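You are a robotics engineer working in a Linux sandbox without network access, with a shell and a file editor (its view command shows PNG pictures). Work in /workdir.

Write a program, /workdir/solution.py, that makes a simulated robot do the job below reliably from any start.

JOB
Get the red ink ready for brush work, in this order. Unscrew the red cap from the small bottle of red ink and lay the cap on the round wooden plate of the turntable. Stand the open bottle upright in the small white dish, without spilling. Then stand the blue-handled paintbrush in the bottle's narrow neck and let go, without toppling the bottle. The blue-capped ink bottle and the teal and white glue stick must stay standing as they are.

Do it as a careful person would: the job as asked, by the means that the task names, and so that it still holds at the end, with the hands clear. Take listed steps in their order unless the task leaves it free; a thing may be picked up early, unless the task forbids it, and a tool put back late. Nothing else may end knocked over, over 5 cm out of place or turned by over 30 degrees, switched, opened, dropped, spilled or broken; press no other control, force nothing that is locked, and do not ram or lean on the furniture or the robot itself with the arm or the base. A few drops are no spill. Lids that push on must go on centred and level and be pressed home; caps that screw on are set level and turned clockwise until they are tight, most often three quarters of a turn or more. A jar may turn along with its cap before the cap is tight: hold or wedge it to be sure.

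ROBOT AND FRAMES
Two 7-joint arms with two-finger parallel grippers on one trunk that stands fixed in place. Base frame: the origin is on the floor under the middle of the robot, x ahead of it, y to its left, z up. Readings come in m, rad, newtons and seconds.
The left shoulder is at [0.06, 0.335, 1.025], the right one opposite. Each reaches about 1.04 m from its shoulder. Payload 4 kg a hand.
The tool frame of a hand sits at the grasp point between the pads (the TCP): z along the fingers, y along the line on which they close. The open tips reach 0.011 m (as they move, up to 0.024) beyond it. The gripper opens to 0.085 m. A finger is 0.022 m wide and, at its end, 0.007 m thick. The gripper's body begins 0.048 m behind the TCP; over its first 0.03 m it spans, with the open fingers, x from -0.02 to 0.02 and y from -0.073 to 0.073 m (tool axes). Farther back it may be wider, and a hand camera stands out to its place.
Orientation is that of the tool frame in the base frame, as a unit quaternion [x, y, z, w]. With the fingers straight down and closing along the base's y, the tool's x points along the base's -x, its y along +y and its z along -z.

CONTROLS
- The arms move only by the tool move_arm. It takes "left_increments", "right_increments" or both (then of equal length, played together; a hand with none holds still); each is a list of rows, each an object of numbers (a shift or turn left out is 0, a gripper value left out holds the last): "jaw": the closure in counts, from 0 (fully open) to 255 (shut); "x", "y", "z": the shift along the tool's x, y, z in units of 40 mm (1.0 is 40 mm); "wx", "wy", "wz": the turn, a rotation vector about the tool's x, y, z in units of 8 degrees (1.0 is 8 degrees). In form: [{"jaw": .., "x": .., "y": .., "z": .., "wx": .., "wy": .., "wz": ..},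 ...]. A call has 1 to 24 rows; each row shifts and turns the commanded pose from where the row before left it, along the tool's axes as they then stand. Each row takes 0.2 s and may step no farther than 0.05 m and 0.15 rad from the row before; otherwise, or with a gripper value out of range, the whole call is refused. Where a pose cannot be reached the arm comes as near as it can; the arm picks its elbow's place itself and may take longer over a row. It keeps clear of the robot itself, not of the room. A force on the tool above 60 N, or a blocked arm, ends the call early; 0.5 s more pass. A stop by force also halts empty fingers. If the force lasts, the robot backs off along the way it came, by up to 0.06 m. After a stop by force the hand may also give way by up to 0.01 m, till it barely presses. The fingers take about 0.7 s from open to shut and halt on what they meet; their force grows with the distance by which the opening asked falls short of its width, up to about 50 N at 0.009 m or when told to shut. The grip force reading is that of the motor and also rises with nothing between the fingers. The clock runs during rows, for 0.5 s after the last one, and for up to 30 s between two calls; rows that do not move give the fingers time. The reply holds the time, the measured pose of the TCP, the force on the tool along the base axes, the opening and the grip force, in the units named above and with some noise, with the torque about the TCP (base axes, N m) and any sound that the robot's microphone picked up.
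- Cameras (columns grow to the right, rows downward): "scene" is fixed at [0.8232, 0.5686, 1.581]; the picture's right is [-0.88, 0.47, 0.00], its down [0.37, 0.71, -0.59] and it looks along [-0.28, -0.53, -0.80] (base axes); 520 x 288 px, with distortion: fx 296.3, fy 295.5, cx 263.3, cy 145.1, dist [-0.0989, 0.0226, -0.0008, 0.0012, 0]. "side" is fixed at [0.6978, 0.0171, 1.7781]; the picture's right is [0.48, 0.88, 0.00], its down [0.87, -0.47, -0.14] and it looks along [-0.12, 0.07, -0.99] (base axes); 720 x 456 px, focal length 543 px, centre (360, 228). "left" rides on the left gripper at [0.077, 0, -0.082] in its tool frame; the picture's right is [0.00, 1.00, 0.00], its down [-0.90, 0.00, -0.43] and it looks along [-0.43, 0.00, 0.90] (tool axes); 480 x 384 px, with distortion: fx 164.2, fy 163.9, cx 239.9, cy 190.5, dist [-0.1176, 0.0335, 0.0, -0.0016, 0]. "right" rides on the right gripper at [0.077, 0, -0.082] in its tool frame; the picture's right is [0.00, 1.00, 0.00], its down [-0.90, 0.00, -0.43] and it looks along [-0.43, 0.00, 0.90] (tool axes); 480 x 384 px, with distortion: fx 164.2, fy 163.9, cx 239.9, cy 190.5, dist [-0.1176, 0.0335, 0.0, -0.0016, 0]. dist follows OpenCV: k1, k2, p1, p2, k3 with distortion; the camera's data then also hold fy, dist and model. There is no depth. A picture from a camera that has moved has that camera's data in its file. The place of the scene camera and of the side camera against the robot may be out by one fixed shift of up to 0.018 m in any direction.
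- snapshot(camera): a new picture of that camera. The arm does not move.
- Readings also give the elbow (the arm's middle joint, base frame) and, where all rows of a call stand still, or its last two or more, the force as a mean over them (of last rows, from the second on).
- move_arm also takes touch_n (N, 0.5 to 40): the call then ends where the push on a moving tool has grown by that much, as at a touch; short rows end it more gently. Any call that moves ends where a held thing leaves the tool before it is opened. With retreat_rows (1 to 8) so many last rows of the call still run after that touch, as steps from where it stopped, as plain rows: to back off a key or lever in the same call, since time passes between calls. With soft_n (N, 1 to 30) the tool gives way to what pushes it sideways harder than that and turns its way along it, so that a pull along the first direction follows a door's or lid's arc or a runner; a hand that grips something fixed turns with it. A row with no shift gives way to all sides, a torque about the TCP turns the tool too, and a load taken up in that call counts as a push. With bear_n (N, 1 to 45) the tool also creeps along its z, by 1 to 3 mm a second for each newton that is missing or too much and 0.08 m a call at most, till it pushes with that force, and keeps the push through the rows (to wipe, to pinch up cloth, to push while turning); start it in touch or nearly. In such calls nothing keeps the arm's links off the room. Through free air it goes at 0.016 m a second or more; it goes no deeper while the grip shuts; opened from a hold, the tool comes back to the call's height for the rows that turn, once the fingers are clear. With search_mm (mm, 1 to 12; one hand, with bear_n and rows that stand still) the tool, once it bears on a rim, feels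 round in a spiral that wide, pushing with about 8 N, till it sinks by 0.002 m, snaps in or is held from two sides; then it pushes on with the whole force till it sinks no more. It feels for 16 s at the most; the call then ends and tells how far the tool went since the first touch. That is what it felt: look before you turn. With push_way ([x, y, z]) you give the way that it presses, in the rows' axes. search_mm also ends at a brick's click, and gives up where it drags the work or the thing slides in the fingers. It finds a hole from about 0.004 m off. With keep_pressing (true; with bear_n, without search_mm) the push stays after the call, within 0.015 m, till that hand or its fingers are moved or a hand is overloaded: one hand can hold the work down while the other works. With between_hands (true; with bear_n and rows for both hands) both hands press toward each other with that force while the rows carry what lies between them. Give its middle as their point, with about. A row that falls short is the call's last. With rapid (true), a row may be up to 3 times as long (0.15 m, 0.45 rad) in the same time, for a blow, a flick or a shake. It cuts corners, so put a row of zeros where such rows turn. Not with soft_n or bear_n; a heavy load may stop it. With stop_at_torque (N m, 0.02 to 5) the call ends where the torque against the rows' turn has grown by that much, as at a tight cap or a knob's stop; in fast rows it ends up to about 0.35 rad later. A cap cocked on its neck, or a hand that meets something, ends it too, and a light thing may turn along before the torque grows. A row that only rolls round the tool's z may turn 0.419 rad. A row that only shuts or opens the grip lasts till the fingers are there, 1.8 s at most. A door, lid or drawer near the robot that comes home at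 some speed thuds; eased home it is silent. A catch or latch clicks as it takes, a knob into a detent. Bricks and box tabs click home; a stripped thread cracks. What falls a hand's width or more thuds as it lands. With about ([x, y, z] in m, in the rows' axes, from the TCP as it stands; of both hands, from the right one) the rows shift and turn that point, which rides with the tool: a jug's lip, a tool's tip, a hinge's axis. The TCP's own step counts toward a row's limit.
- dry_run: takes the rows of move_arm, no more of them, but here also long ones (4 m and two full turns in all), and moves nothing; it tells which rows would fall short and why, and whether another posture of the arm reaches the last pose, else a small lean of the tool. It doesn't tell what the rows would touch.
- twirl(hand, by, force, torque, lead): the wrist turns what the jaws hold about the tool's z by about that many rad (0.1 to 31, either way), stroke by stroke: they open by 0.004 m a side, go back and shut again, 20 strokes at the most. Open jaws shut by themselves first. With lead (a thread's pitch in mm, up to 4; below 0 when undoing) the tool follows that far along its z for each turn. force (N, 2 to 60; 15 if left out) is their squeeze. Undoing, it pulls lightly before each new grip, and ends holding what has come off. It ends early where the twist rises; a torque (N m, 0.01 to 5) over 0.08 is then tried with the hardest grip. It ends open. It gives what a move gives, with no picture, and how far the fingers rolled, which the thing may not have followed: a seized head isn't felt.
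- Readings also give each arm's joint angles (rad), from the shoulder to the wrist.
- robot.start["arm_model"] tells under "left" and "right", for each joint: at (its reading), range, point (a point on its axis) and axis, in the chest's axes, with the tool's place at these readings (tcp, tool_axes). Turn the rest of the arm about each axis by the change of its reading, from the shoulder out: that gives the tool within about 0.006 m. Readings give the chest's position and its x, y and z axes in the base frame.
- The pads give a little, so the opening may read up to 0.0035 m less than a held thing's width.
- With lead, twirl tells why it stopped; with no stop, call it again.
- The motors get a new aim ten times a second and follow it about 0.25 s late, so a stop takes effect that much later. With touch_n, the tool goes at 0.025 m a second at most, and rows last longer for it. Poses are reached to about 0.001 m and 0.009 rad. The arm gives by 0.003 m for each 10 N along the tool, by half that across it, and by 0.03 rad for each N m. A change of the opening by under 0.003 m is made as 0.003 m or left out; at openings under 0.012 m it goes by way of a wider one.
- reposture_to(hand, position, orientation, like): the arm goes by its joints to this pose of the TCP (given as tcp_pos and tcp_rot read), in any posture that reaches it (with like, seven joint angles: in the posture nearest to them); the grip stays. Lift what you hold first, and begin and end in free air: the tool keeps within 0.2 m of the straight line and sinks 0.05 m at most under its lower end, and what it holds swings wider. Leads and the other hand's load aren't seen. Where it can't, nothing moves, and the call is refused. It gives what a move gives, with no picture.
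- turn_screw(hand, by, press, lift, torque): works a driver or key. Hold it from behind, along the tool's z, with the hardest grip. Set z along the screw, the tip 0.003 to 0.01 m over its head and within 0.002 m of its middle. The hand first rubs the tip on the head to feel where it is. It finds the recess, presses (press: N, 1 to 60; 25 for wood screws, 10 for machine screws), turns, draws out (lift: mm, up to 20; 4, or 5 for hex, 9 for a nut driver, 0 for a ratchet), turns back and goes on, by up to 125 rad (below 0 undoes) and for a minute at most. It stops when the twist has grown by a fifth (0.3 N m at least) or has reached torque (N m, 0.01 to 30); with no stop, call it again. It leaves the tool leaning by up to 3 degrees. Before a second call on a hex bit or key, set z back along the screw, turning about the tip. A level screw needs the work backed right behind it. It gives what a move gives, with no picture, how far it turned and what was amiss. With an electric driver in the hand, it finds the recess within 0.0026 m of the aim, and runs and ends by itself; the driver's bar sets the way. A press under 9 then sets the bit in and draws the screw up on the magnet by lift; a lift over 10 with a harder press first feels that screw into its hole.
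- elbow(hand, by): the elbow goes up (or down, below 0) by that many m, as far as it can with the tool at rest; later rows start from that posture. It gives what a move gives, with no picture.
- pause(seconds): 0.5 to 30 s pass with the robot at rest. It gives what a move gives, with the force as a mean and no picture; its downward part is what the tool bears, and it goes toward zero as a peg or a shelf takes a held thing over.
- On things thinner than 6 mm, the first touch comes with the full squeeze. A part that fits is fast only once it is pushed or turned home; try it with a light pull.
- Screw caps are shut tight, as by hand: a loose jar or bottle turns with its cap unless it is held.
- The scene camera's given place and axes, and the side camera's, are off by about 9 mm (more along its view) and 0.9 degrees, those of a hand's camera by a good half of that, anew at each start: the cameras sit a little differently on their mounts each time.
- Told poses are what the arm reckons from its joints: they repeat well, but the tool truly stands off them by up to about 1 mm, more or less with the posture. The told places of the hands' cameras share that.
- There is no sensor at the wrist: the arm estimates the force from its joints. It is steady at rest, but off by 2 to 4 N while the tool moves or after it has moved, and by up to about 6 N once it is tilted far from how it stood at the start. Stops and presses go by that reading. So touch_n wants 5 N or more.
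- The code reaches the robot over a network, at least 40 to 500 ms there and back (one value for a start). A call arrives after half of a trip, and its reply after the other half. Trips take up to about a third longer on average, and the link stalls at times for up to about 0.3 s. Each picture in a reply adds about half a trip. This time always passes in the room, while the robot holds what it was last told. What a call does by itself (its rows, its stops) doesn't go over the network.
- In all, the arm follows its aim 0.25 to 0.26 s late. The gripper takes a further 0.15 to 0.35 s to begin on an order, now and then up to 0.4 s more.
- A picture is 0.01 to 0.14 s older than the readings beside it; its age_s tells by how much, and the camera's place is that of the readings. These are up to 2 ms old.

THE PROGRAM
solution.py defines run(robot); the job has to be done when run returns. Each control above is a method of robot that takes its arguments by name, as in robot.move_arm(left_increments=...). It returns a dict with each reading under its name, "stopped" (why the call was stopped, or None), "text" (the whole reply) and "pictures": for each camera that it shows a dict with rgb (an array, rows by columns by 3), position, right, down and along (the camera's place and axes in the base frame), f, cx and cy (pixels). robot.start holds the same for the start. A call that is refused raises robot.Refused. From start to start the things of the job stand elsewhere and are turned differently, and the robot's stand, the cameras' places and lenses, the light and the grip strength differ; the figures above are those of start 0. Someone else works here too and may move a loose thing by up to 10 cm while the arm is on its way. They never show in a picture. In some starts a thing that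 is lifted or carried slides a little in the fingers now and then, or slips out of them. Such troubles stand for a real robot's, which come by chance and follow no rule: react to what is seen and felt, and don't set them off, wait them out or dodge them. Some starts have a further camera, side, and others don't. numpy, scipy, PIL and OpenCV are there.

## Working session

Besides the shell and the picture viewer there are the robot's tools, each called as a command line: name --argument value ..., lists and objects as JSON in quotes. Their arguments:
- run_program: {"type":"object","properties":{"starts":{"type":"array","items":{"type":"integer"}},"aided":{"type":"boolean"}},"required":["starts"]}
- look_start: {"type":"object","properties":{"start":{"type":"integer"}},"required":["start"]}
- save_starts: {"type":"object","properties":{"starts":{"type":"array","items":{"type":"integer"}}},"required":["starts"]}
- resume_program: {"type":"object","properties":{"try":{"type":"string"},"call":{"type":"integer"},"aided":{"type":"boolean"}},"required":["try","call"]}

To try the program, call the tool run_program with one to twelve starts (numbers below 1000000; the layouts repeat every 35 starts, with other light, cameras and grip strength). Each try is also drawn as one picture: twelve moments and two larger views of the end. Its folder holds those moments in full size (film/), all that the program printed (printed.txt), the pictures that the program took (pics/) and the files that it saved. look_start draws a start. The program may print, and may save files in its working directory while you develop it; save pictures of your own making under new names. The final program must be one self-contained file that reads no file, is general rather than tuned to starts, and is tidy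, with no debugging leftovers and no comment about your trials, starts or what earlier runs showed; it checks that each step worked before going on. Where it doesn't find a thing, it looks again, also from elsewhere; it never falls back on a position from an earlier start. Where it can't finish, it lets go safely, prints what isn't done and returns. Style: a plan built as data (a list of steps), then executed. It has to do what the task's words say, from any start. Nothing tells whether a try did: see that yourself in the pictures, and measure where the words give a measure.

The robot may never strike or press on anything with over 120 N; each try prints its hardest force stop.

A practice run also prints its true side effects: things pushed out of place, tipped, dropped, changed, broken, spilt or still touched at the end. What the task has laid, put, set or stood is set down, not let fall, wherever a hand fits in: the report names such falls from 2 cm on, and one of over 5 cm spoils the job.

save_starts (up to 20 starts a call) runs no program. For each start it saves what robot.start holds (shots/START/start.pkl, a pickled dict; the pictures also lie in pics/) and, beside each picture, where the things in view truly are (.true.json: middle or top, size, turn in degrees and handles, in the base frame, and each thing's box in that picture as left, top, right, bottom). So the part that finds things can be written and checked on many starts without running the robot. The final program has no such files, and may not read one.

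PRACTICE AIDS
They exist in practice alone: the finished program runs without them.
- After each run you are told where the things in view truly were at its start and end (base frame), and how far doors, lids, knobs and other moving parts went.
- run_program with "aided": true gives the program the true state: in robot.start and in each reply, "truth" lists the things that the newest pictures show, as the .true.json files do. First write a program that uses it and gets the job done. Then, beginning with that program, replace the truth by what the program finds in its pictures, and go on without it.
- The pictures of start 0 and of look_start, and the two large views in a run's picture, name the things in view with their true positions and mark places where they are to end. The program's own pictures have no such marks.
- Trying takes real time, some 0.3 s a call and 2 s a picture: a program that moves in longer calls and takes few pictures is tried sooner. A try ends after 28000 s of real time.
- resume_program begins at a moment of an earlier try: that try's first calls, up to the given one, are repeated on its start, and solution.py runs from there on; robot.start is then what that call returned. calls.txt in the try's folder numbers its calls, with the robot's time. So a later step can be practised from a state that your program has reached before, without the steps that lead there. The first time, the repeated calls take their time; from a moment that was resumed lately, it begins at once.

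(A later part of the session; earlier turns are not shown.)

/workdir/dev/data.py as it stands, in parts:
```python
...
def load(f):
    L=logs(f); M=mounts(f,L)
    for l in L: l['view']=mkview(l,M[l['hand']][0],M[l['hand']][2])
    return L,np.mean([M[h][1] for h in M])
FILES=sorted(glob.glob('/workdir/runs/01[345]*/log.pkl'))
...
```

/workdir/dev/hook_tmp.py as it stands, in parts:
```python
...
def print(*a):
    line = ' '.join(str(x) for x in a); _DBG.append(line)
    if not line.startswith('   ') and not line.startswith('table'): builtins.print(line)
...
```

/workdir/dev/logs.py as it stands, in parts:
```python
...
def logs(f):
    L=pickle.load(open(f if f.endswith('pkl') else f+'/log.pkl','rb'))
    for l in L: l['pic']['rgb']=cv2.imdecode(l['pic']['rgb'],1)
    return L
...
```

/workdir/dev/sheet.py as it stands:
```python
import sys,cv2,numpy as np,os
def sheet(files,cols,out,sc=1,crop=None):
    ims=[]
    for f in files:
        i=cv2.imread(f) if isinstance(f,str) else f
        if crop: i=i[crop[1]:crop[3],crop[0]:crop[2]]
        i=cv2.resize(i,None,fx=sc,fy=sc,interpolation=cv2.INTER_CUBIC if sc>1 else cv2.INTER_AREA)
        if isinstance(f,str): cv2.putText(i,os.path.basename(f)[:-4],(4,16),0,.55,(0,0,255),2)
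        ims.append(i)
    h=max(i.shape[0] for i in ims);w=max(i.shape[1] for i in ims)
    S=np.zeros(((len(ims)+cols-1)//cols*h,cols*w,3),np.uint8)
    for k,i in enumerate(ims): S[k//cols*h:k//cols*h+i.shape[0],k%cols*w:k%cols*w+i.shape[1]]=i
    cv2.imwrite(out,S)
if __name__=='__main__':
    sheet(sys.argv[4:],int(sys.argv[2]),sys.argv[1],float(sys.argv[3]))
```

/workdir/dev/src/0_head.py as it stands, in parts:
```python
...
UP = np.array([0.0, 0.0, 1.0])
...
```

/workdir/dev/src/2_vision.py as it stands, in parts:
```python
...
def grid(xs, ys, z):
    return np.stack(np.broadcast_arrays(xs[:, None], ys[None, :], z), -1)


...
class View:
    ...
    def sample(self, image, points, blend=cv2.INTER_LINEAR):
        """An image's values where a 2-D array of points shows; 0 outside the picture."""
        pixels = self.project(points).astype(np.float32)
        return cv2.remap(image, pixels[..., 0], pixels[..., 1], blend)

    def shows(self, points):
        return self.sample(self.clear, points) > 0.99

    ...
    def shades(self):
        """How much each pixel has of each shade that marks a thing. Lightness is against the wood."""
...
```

View /workdir/dev/s1.png

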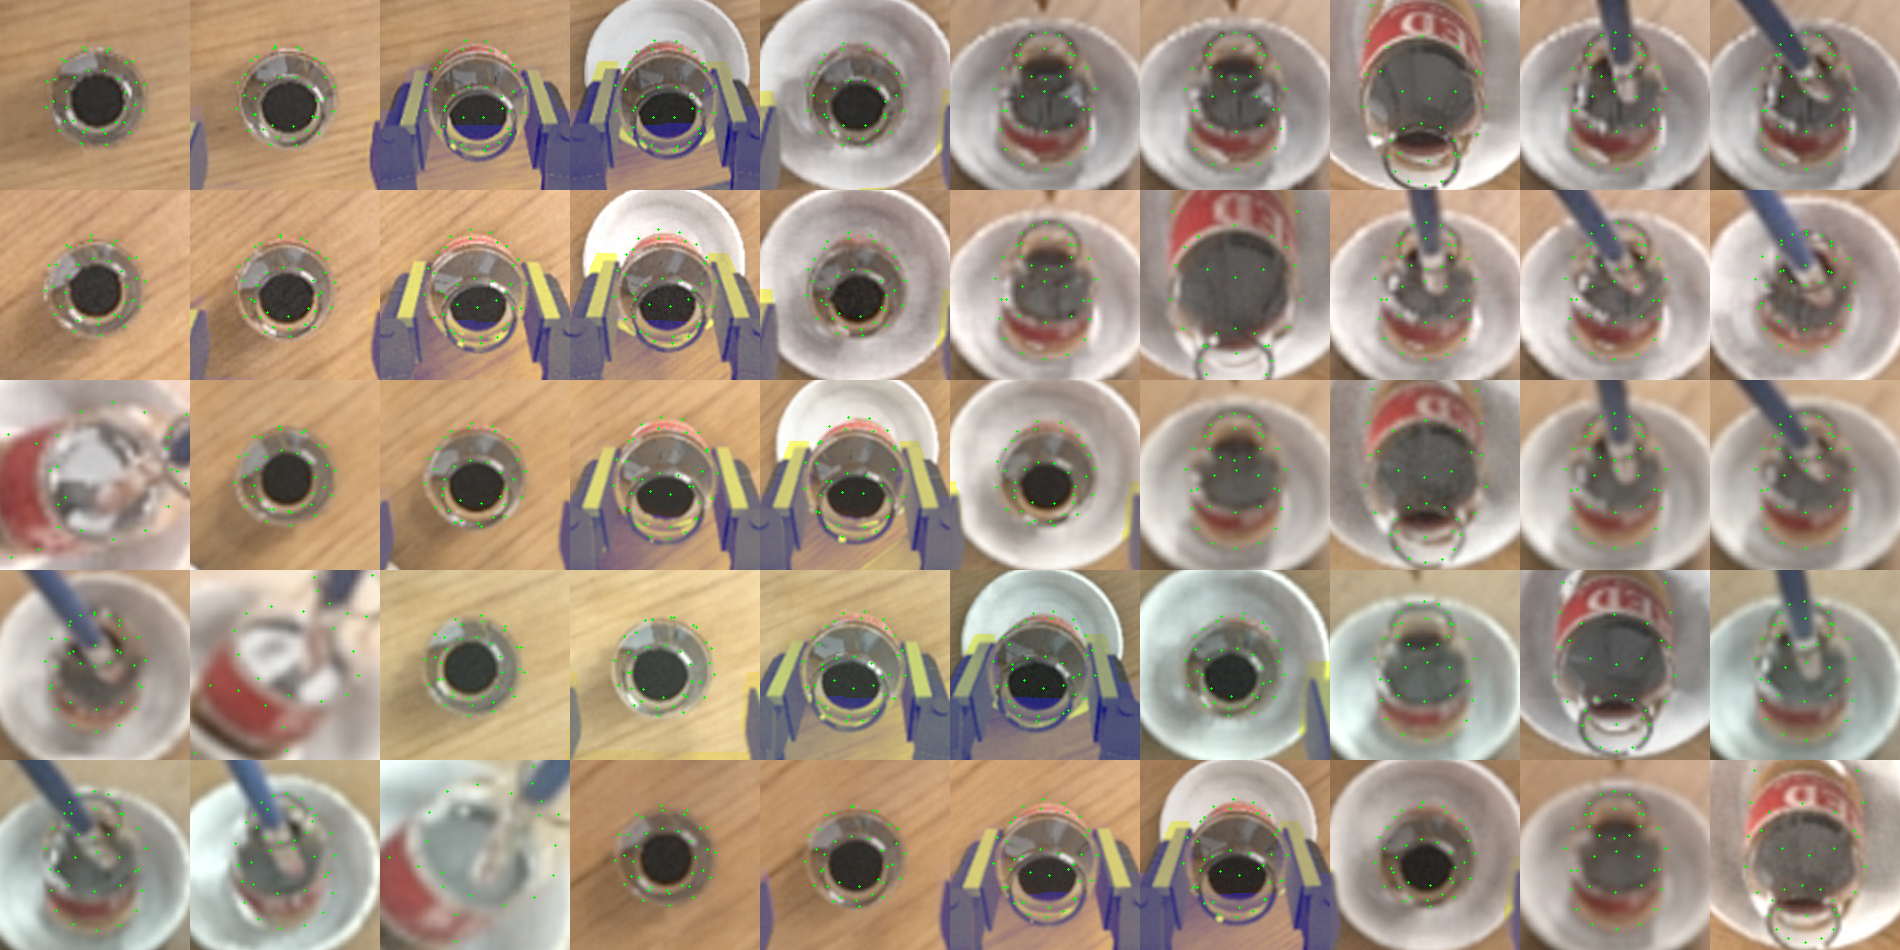

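```bash
cd /workdir && cat > dev/e4.py <<'E'
from data import *
P=grid(np.arange(.55,.85,.005),np.arange(-.4,.4,.005),.75)
for f in FILES:
    L,z=load(f)
    for h in('left','right'):
        A=[];B=[]
        for l in L:
            if l['hand']!=h: continue
            v=l['view']; lg=np.log(v.rgb.astype(np.float32)+8); s=v.sample(lg,P)[v.shows(P)]
            A.append(np.median(np.c_[s[:,0]-s[:,1],s[:,1]-s[:,2]],0))
            m=(v.clear>0)&(lg[...,0]-lg[...,2]>.25); s=lg[m]
            B.append(np.median(np.c_[s[:,0]-s[:,1],s[:,1]-s[:,2]],0))
        A=np.array(A);B=np.array(B)
        print(f[14:25],h[0],'table',A[:5].mean(0).round(2),A.min(0).round(2),A.max(0).round(2),' warm px',B[:5].mean(0).round(2),B.min(0).round(2),B.max(0).round(2))
E
python3 dev/e4.py
```

```text
013_start26 l table [0.24 0.29] [0.19 0.24] [0.29 0.36]  warm px [0.25 0.31] [0.17 0.21] [0.29 0.35]
013_start26 r table [0.3  0.37] [0.26 0.34] [0.31 0.4 ]  warm px [0.27 0.34] [0.18 0.22] [0.3  0.37]
013_start4/ l table [0.26 0.3 ] [0.23 0.22] [0.31 0.37]  warm px [0.27 0.31] [0.2  0.22] [0.32 0.37]
013_start4/ r table [0.29 0.36] [0.27 0.32] [0.31 0.39]  warm px [0.26 0.32] [0.18 0.22] [0.3  0.36]
014_start10 l table [0.22 0.28] [0.19 0.22] [0.27 0.37]  warm px [0.23 0.31] [0.17 0.22] [0.27 0.36]
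014_start10 r table [0.25 0.33] [0.23 0.28] [0.27 0.35]  warm px [0.23 0.3 ] [0.16 0.2 ] [0.26 0.34]
014_start11 l table [0.25 0.27] [0.22 0.2 ] [0.31 0.37]  warm px [0.29 0.33] [0.24 0.29] [0.32 0.37]
014_start11 r table [0.3  0.36] [0.28 0.34] [0.31 0.39]  warm px [0.28 0.35] [0.23 0.24] [0.3  0.39]
014_start12 l table [0.25 0.3 ] [0.19 0.17] [0.3  0.37]  warm px [0.26 0.32] [0.19 0.23] [0.3  0.37]
014_start12 r table [0.31 0.38] [0.29 0.36] [0.32 0.4 ]  warm px [0.28 0.34] [0.2  0.23] [0.31 0.38]
014_start13 l table [0.24 0.3 ] [0.18 0.22] [0.3  0.41]  warm px [0.27 0.36] [0.21 0.29] [0.3  0.39]
014_start13 r table [0.32 0.37] [0.3  0.34] [0.34 0.39]  warm px [0.3  0.36] [0.23 0.26] [0.33 0.39]
014_start14 l table [0.24 0.35] [0.19 0.22] [0.29 0.41]  warm px [0.26 0.35] [0.18 0.25] [0.3 0.4]
014_start14 r table [0.27 0.39] [0.25 0.36] [0.29 0.42]  warm px [0.25 0.35] [0.16 0.24] [0.27 0.39]
014_start2/ l table [0.23 0.31] [0.16 0.18] [0.27 0.38]  warm px [0.24 0.33] [0.17 0.23] [0.28 0.38]
014_start2/ r table [0.27 0.37] [0.25 0.34] [0.29 0.4 ]  warm px [0.25 0.34] [0.17 0.23] [0.28 0.38]
014_start3/ l table [0.23 0.31] [0.15 0.14] [0.27 0.38]  warm px [0.24 0.33] [0.17 0.24] [0.28 0.39]
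014_start3/ r table [0.29 0.39] [0.27 0.36] [0.3  0.41]  warm px [0.27 0.36] [0.18 0.25] [0.3  0.39]
014_start5/ l table [0.11 0.3 ] [0.07 0.21] [0.16 0.38]  warm px [0.14 0.35] [0.11 0.31] [0.17 0.38]
014_start5/ r table [0.24 0.33] [0.22 0.29] [0.26 0.37]  warm px [0.22 0.3 ] [0.14 0.21] [0.25 0.35]
014_start6/ l table [0.22 0.3 ] [0.14 0.14] [0.26 0.37]  warm px [0.23 0.31] [0.17 0.22] [0.27 0.36]
014_start6/ r table [0.35 0.42] [0.34 0.4 ] [0.36 0.44]  warm px [0.32 0.38] [0.24 0.26] [0.36 0.42]
014_start7/ l table [0.23 0.25] [0.15 0.1 ] [0.27 0.33]  warm px [0.25 0.28] [0.19 0.21] [0.27 0.33]
014_start7/ r table [0.29 0.34] [0.27 0.3 ] [0.3  0.35]  warm px [0.26 0.31] [0.17 0.2 ] [0.29 0.34]
014_start8/ l table [0.27 0.34] [0.2  0.19] [0.32 0.4 ]  warm px [0.29 0.35] [0.21 0.25] [0.33 0.41]
014_start8/ r table [0.31 0.41] [0.29 0.38] [0.32 0.44]  warm px [0.28 0.37] [0.2  0.27] [0.31 0.41]
014_start9/ l table [0.21 0.27] [0.15 0.13] [0.26 0.35]  warm px [0.23 0.31] [0.17 0.23] [0.27 0.36]
014_start9/ r table [0.3  0.37] [0.28 0.35] [0.31 0.4 ]  warm px [0.28 0.34] [0.19 0.23] [0.31 0.38]
015_start10 l table [0.22 0.28] [0.15 0.15] [0.27 0.37]  warm px [0.23 0.31] [0.17 0.22] [0.27 0.36]
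015_start10 r table [0.25 0.33] [0.23 0.28] [0.27 0.35]  warm px [0.23 0.3 ] [0.16 0.2 ] [0.26 0.35]
```

```bash
cd /workdir && cat > dev/c3.py <<'E'
from data import *
from sheet import sheet
ims=[]
for f in FILES[::2]:
    L,z=load(f); row=[]
    for l in [[l for l in L if 'take_brush' in l['who']][1],L[1],L[4]]:
        t=l['ids']['brush'];c=np.array(t['centre']);a=np.radians(t['yaw']+90);d=np.array([np.cos(a),np.sin(a),0]);n=np.cross(d,UP)
        s=np.arange(-.015,.205,.0004);w=np.arange(-.014,.0141,.0004)
        P=c+(.095-s)[None,:,None]*d+w[:,None,None]*n
        v=l['view'];im=v.sample(v.rgb,P,cv2.INTER_CUBIC)[...,::-1].copy()
        for k in range(0,200,10): x=int((k/1000+.015)/.0004); cv2.line(im,(x,0),(x,10 if k%50==0 else 4),(0,0,0),1)
        g=np.dstack([v.sample(v.shades[k],P) for k in('blue','white','red')]); ims.append(np.vstack([im,(g*255).astype(np.uint8)]))
sheet(ims,3,'dev/s1.png')
E
python3 dev/c3.py
```

```text
Traceback (most recent call last):
  File "/workdir/dev/c3.py", line 6, in <module>
    for l in [[l for l in L if 'take_brush' in l['who']][1],L[1],L[4]]:
              ~~~~~~~~~~~~~~~~~~~~~~~~~~~~~~~~~~~~~~~~~~^^^
IndexError: list index out of range
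```

View /workdir/dev/s1.png

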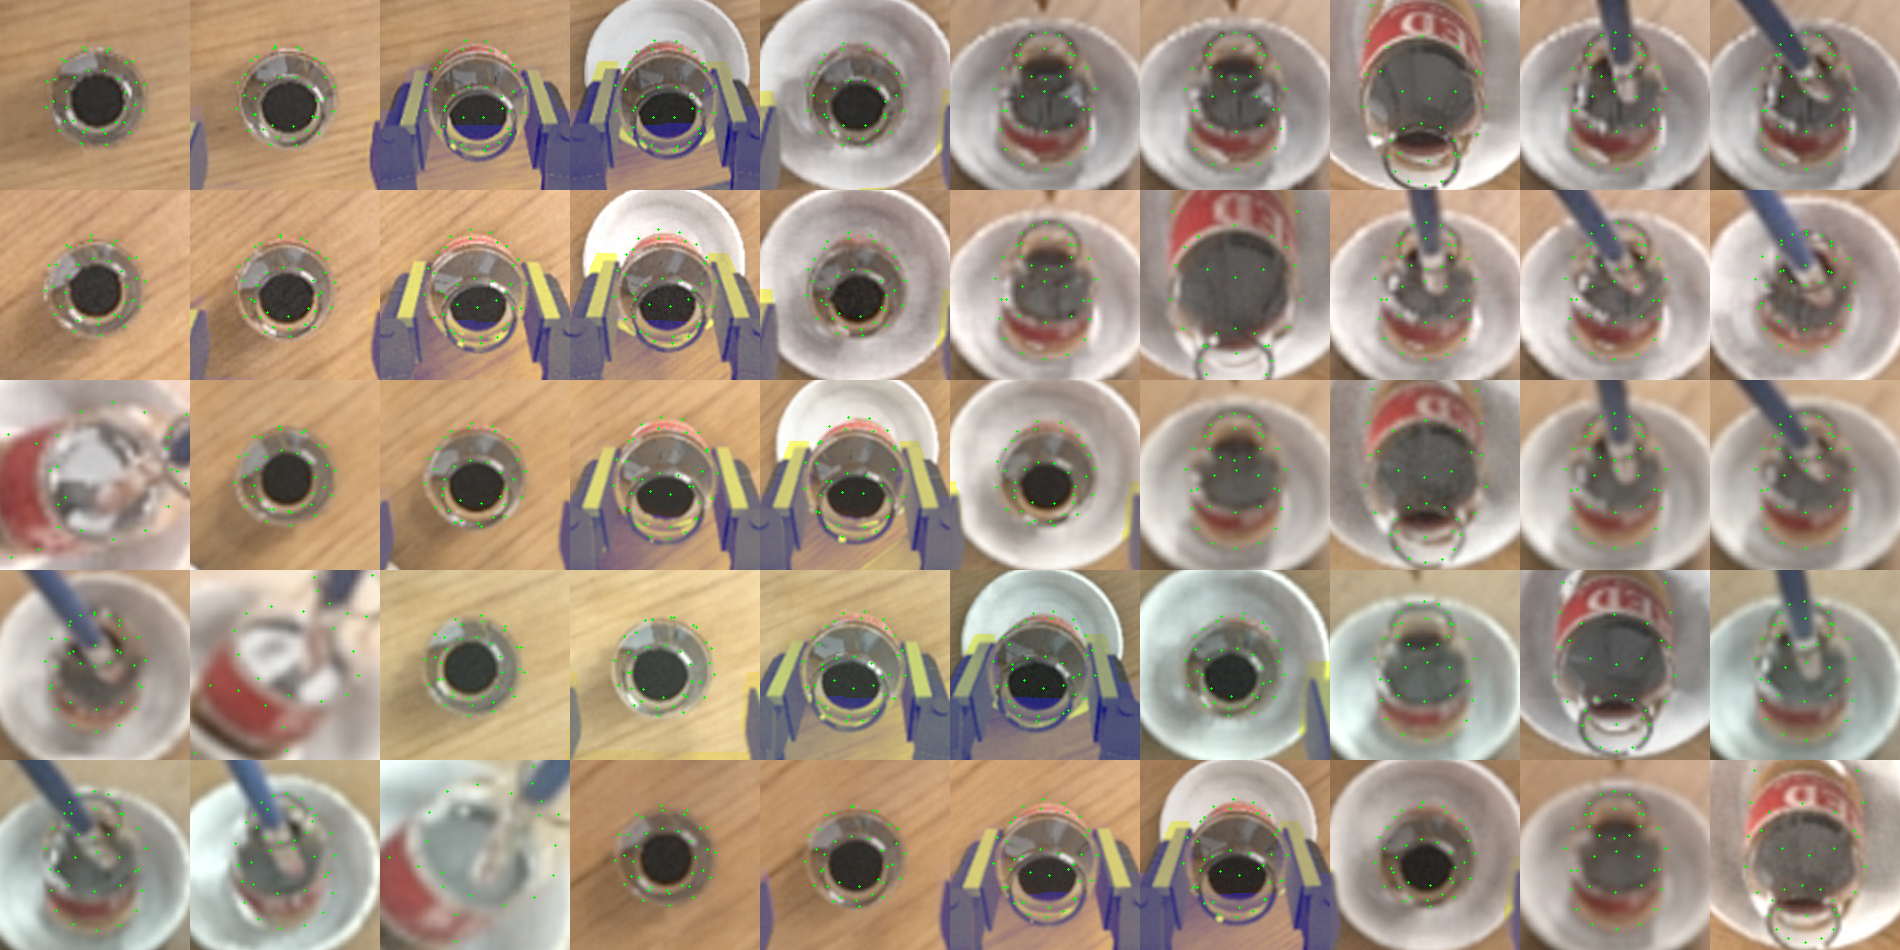

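```bash
cd /workdir && sed -i 's/FILES\[::2\]/FILES[1::2][:6]/' dev/c3.py && python3 dev/c3.py && python3 -c "
import cv2;print(cv2.imread('/workdir/dev/s1.png').shape)"
```

```text
(852, 1650, 3)
```

View /workdir/dev/s1.png

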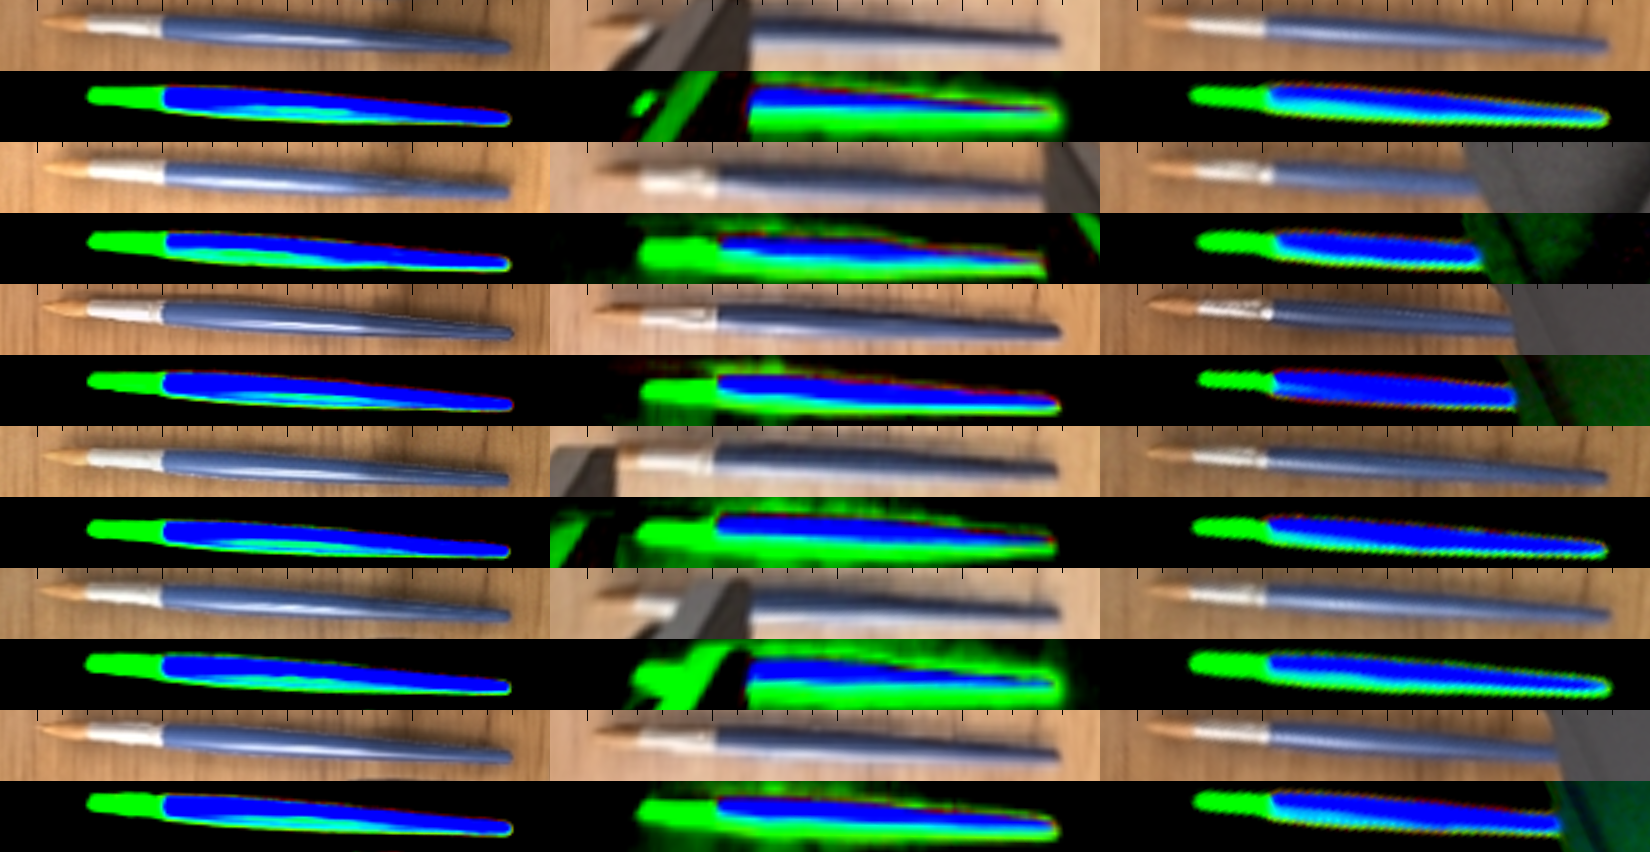

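```bash
cd /workdir && cat > dev/e5.py <<'E'
from data import *
for f in FILES[::3]:
    L=logs(f)
    for h in('left','right'):
        d=np.array([l['pic']['position']-l['place']-l['frame']@[.0768,0,-.082] for l in L if l['hand']==h])*1000
        e=np.abs(d-d[:5].mean(0)).max(1); print(f[14:25],h,e.round(1))
E
python3 dev/e5.py
```

```text
013_start26 left [0.4 0.4 0.2 0.4 0.4 0.2 0.3 0.3 0.4 0.4 0.3 0.3 0.3 0.2 0.2 0.8 0.2 0.6 0.7 0.6 0.6]
013_start26 right [0.5 0.4 0.4 0.5 0.4 0.6 1.  0.4 0.3 0.2 0.2]
014_start11 left [0.6 0.1 0.3 0.4 0.6 0.3 0.2 0.2 0.5 0.4 0.6 0.3 0.3 0.3 0.1 0.4 0.4 0.7 0.8 0.7 0.5 0.3]
014_start11 right [0.4 0.2 0.5 0.2 0.6 0.6 0.7 0.7 1.  0.3 0.6]
014_start14 left [0.3 0.3 0.4 0.2 0.7 0.3 0.3 0.4 0.6 0.4 0.3 0.2 0.4 0.4 0.2 0.5 0.5 0.7 0.6 0.6 0.6 0.5]
014_start14 right [0.8 0.3 0.7 0.1 0.8 0.6 0.3 0.5 0.3 0.3 0.3]
014_start5/ left [0.2 0.5 0.2 0.7 1.3 0.4 0.3 0.3 0.3 0.8 0.8 0.3 0.3 0.3 0.2 0.3 1.1 0.5 0.2 0.2 0.3 0.4]
014_start5/ right [0.4 0.3 0.4 0.3 0.3 0.5 0.4 0.6 0.4 1.2 0.1]
014_start8/ left [0.3 0.3 0.3 0.1 0.3 0.3 0.1 0.3 0.4 0.3 0.2 0.5 0.2 0.2 0.2 0.3 0.2 0.3 0.3 0.4 0.9 0.6]
014_start8/ right [0.5 0.3 0.6 1.  0.3 0.6 0.6 0.6 0.3 0.4 0.3]
```

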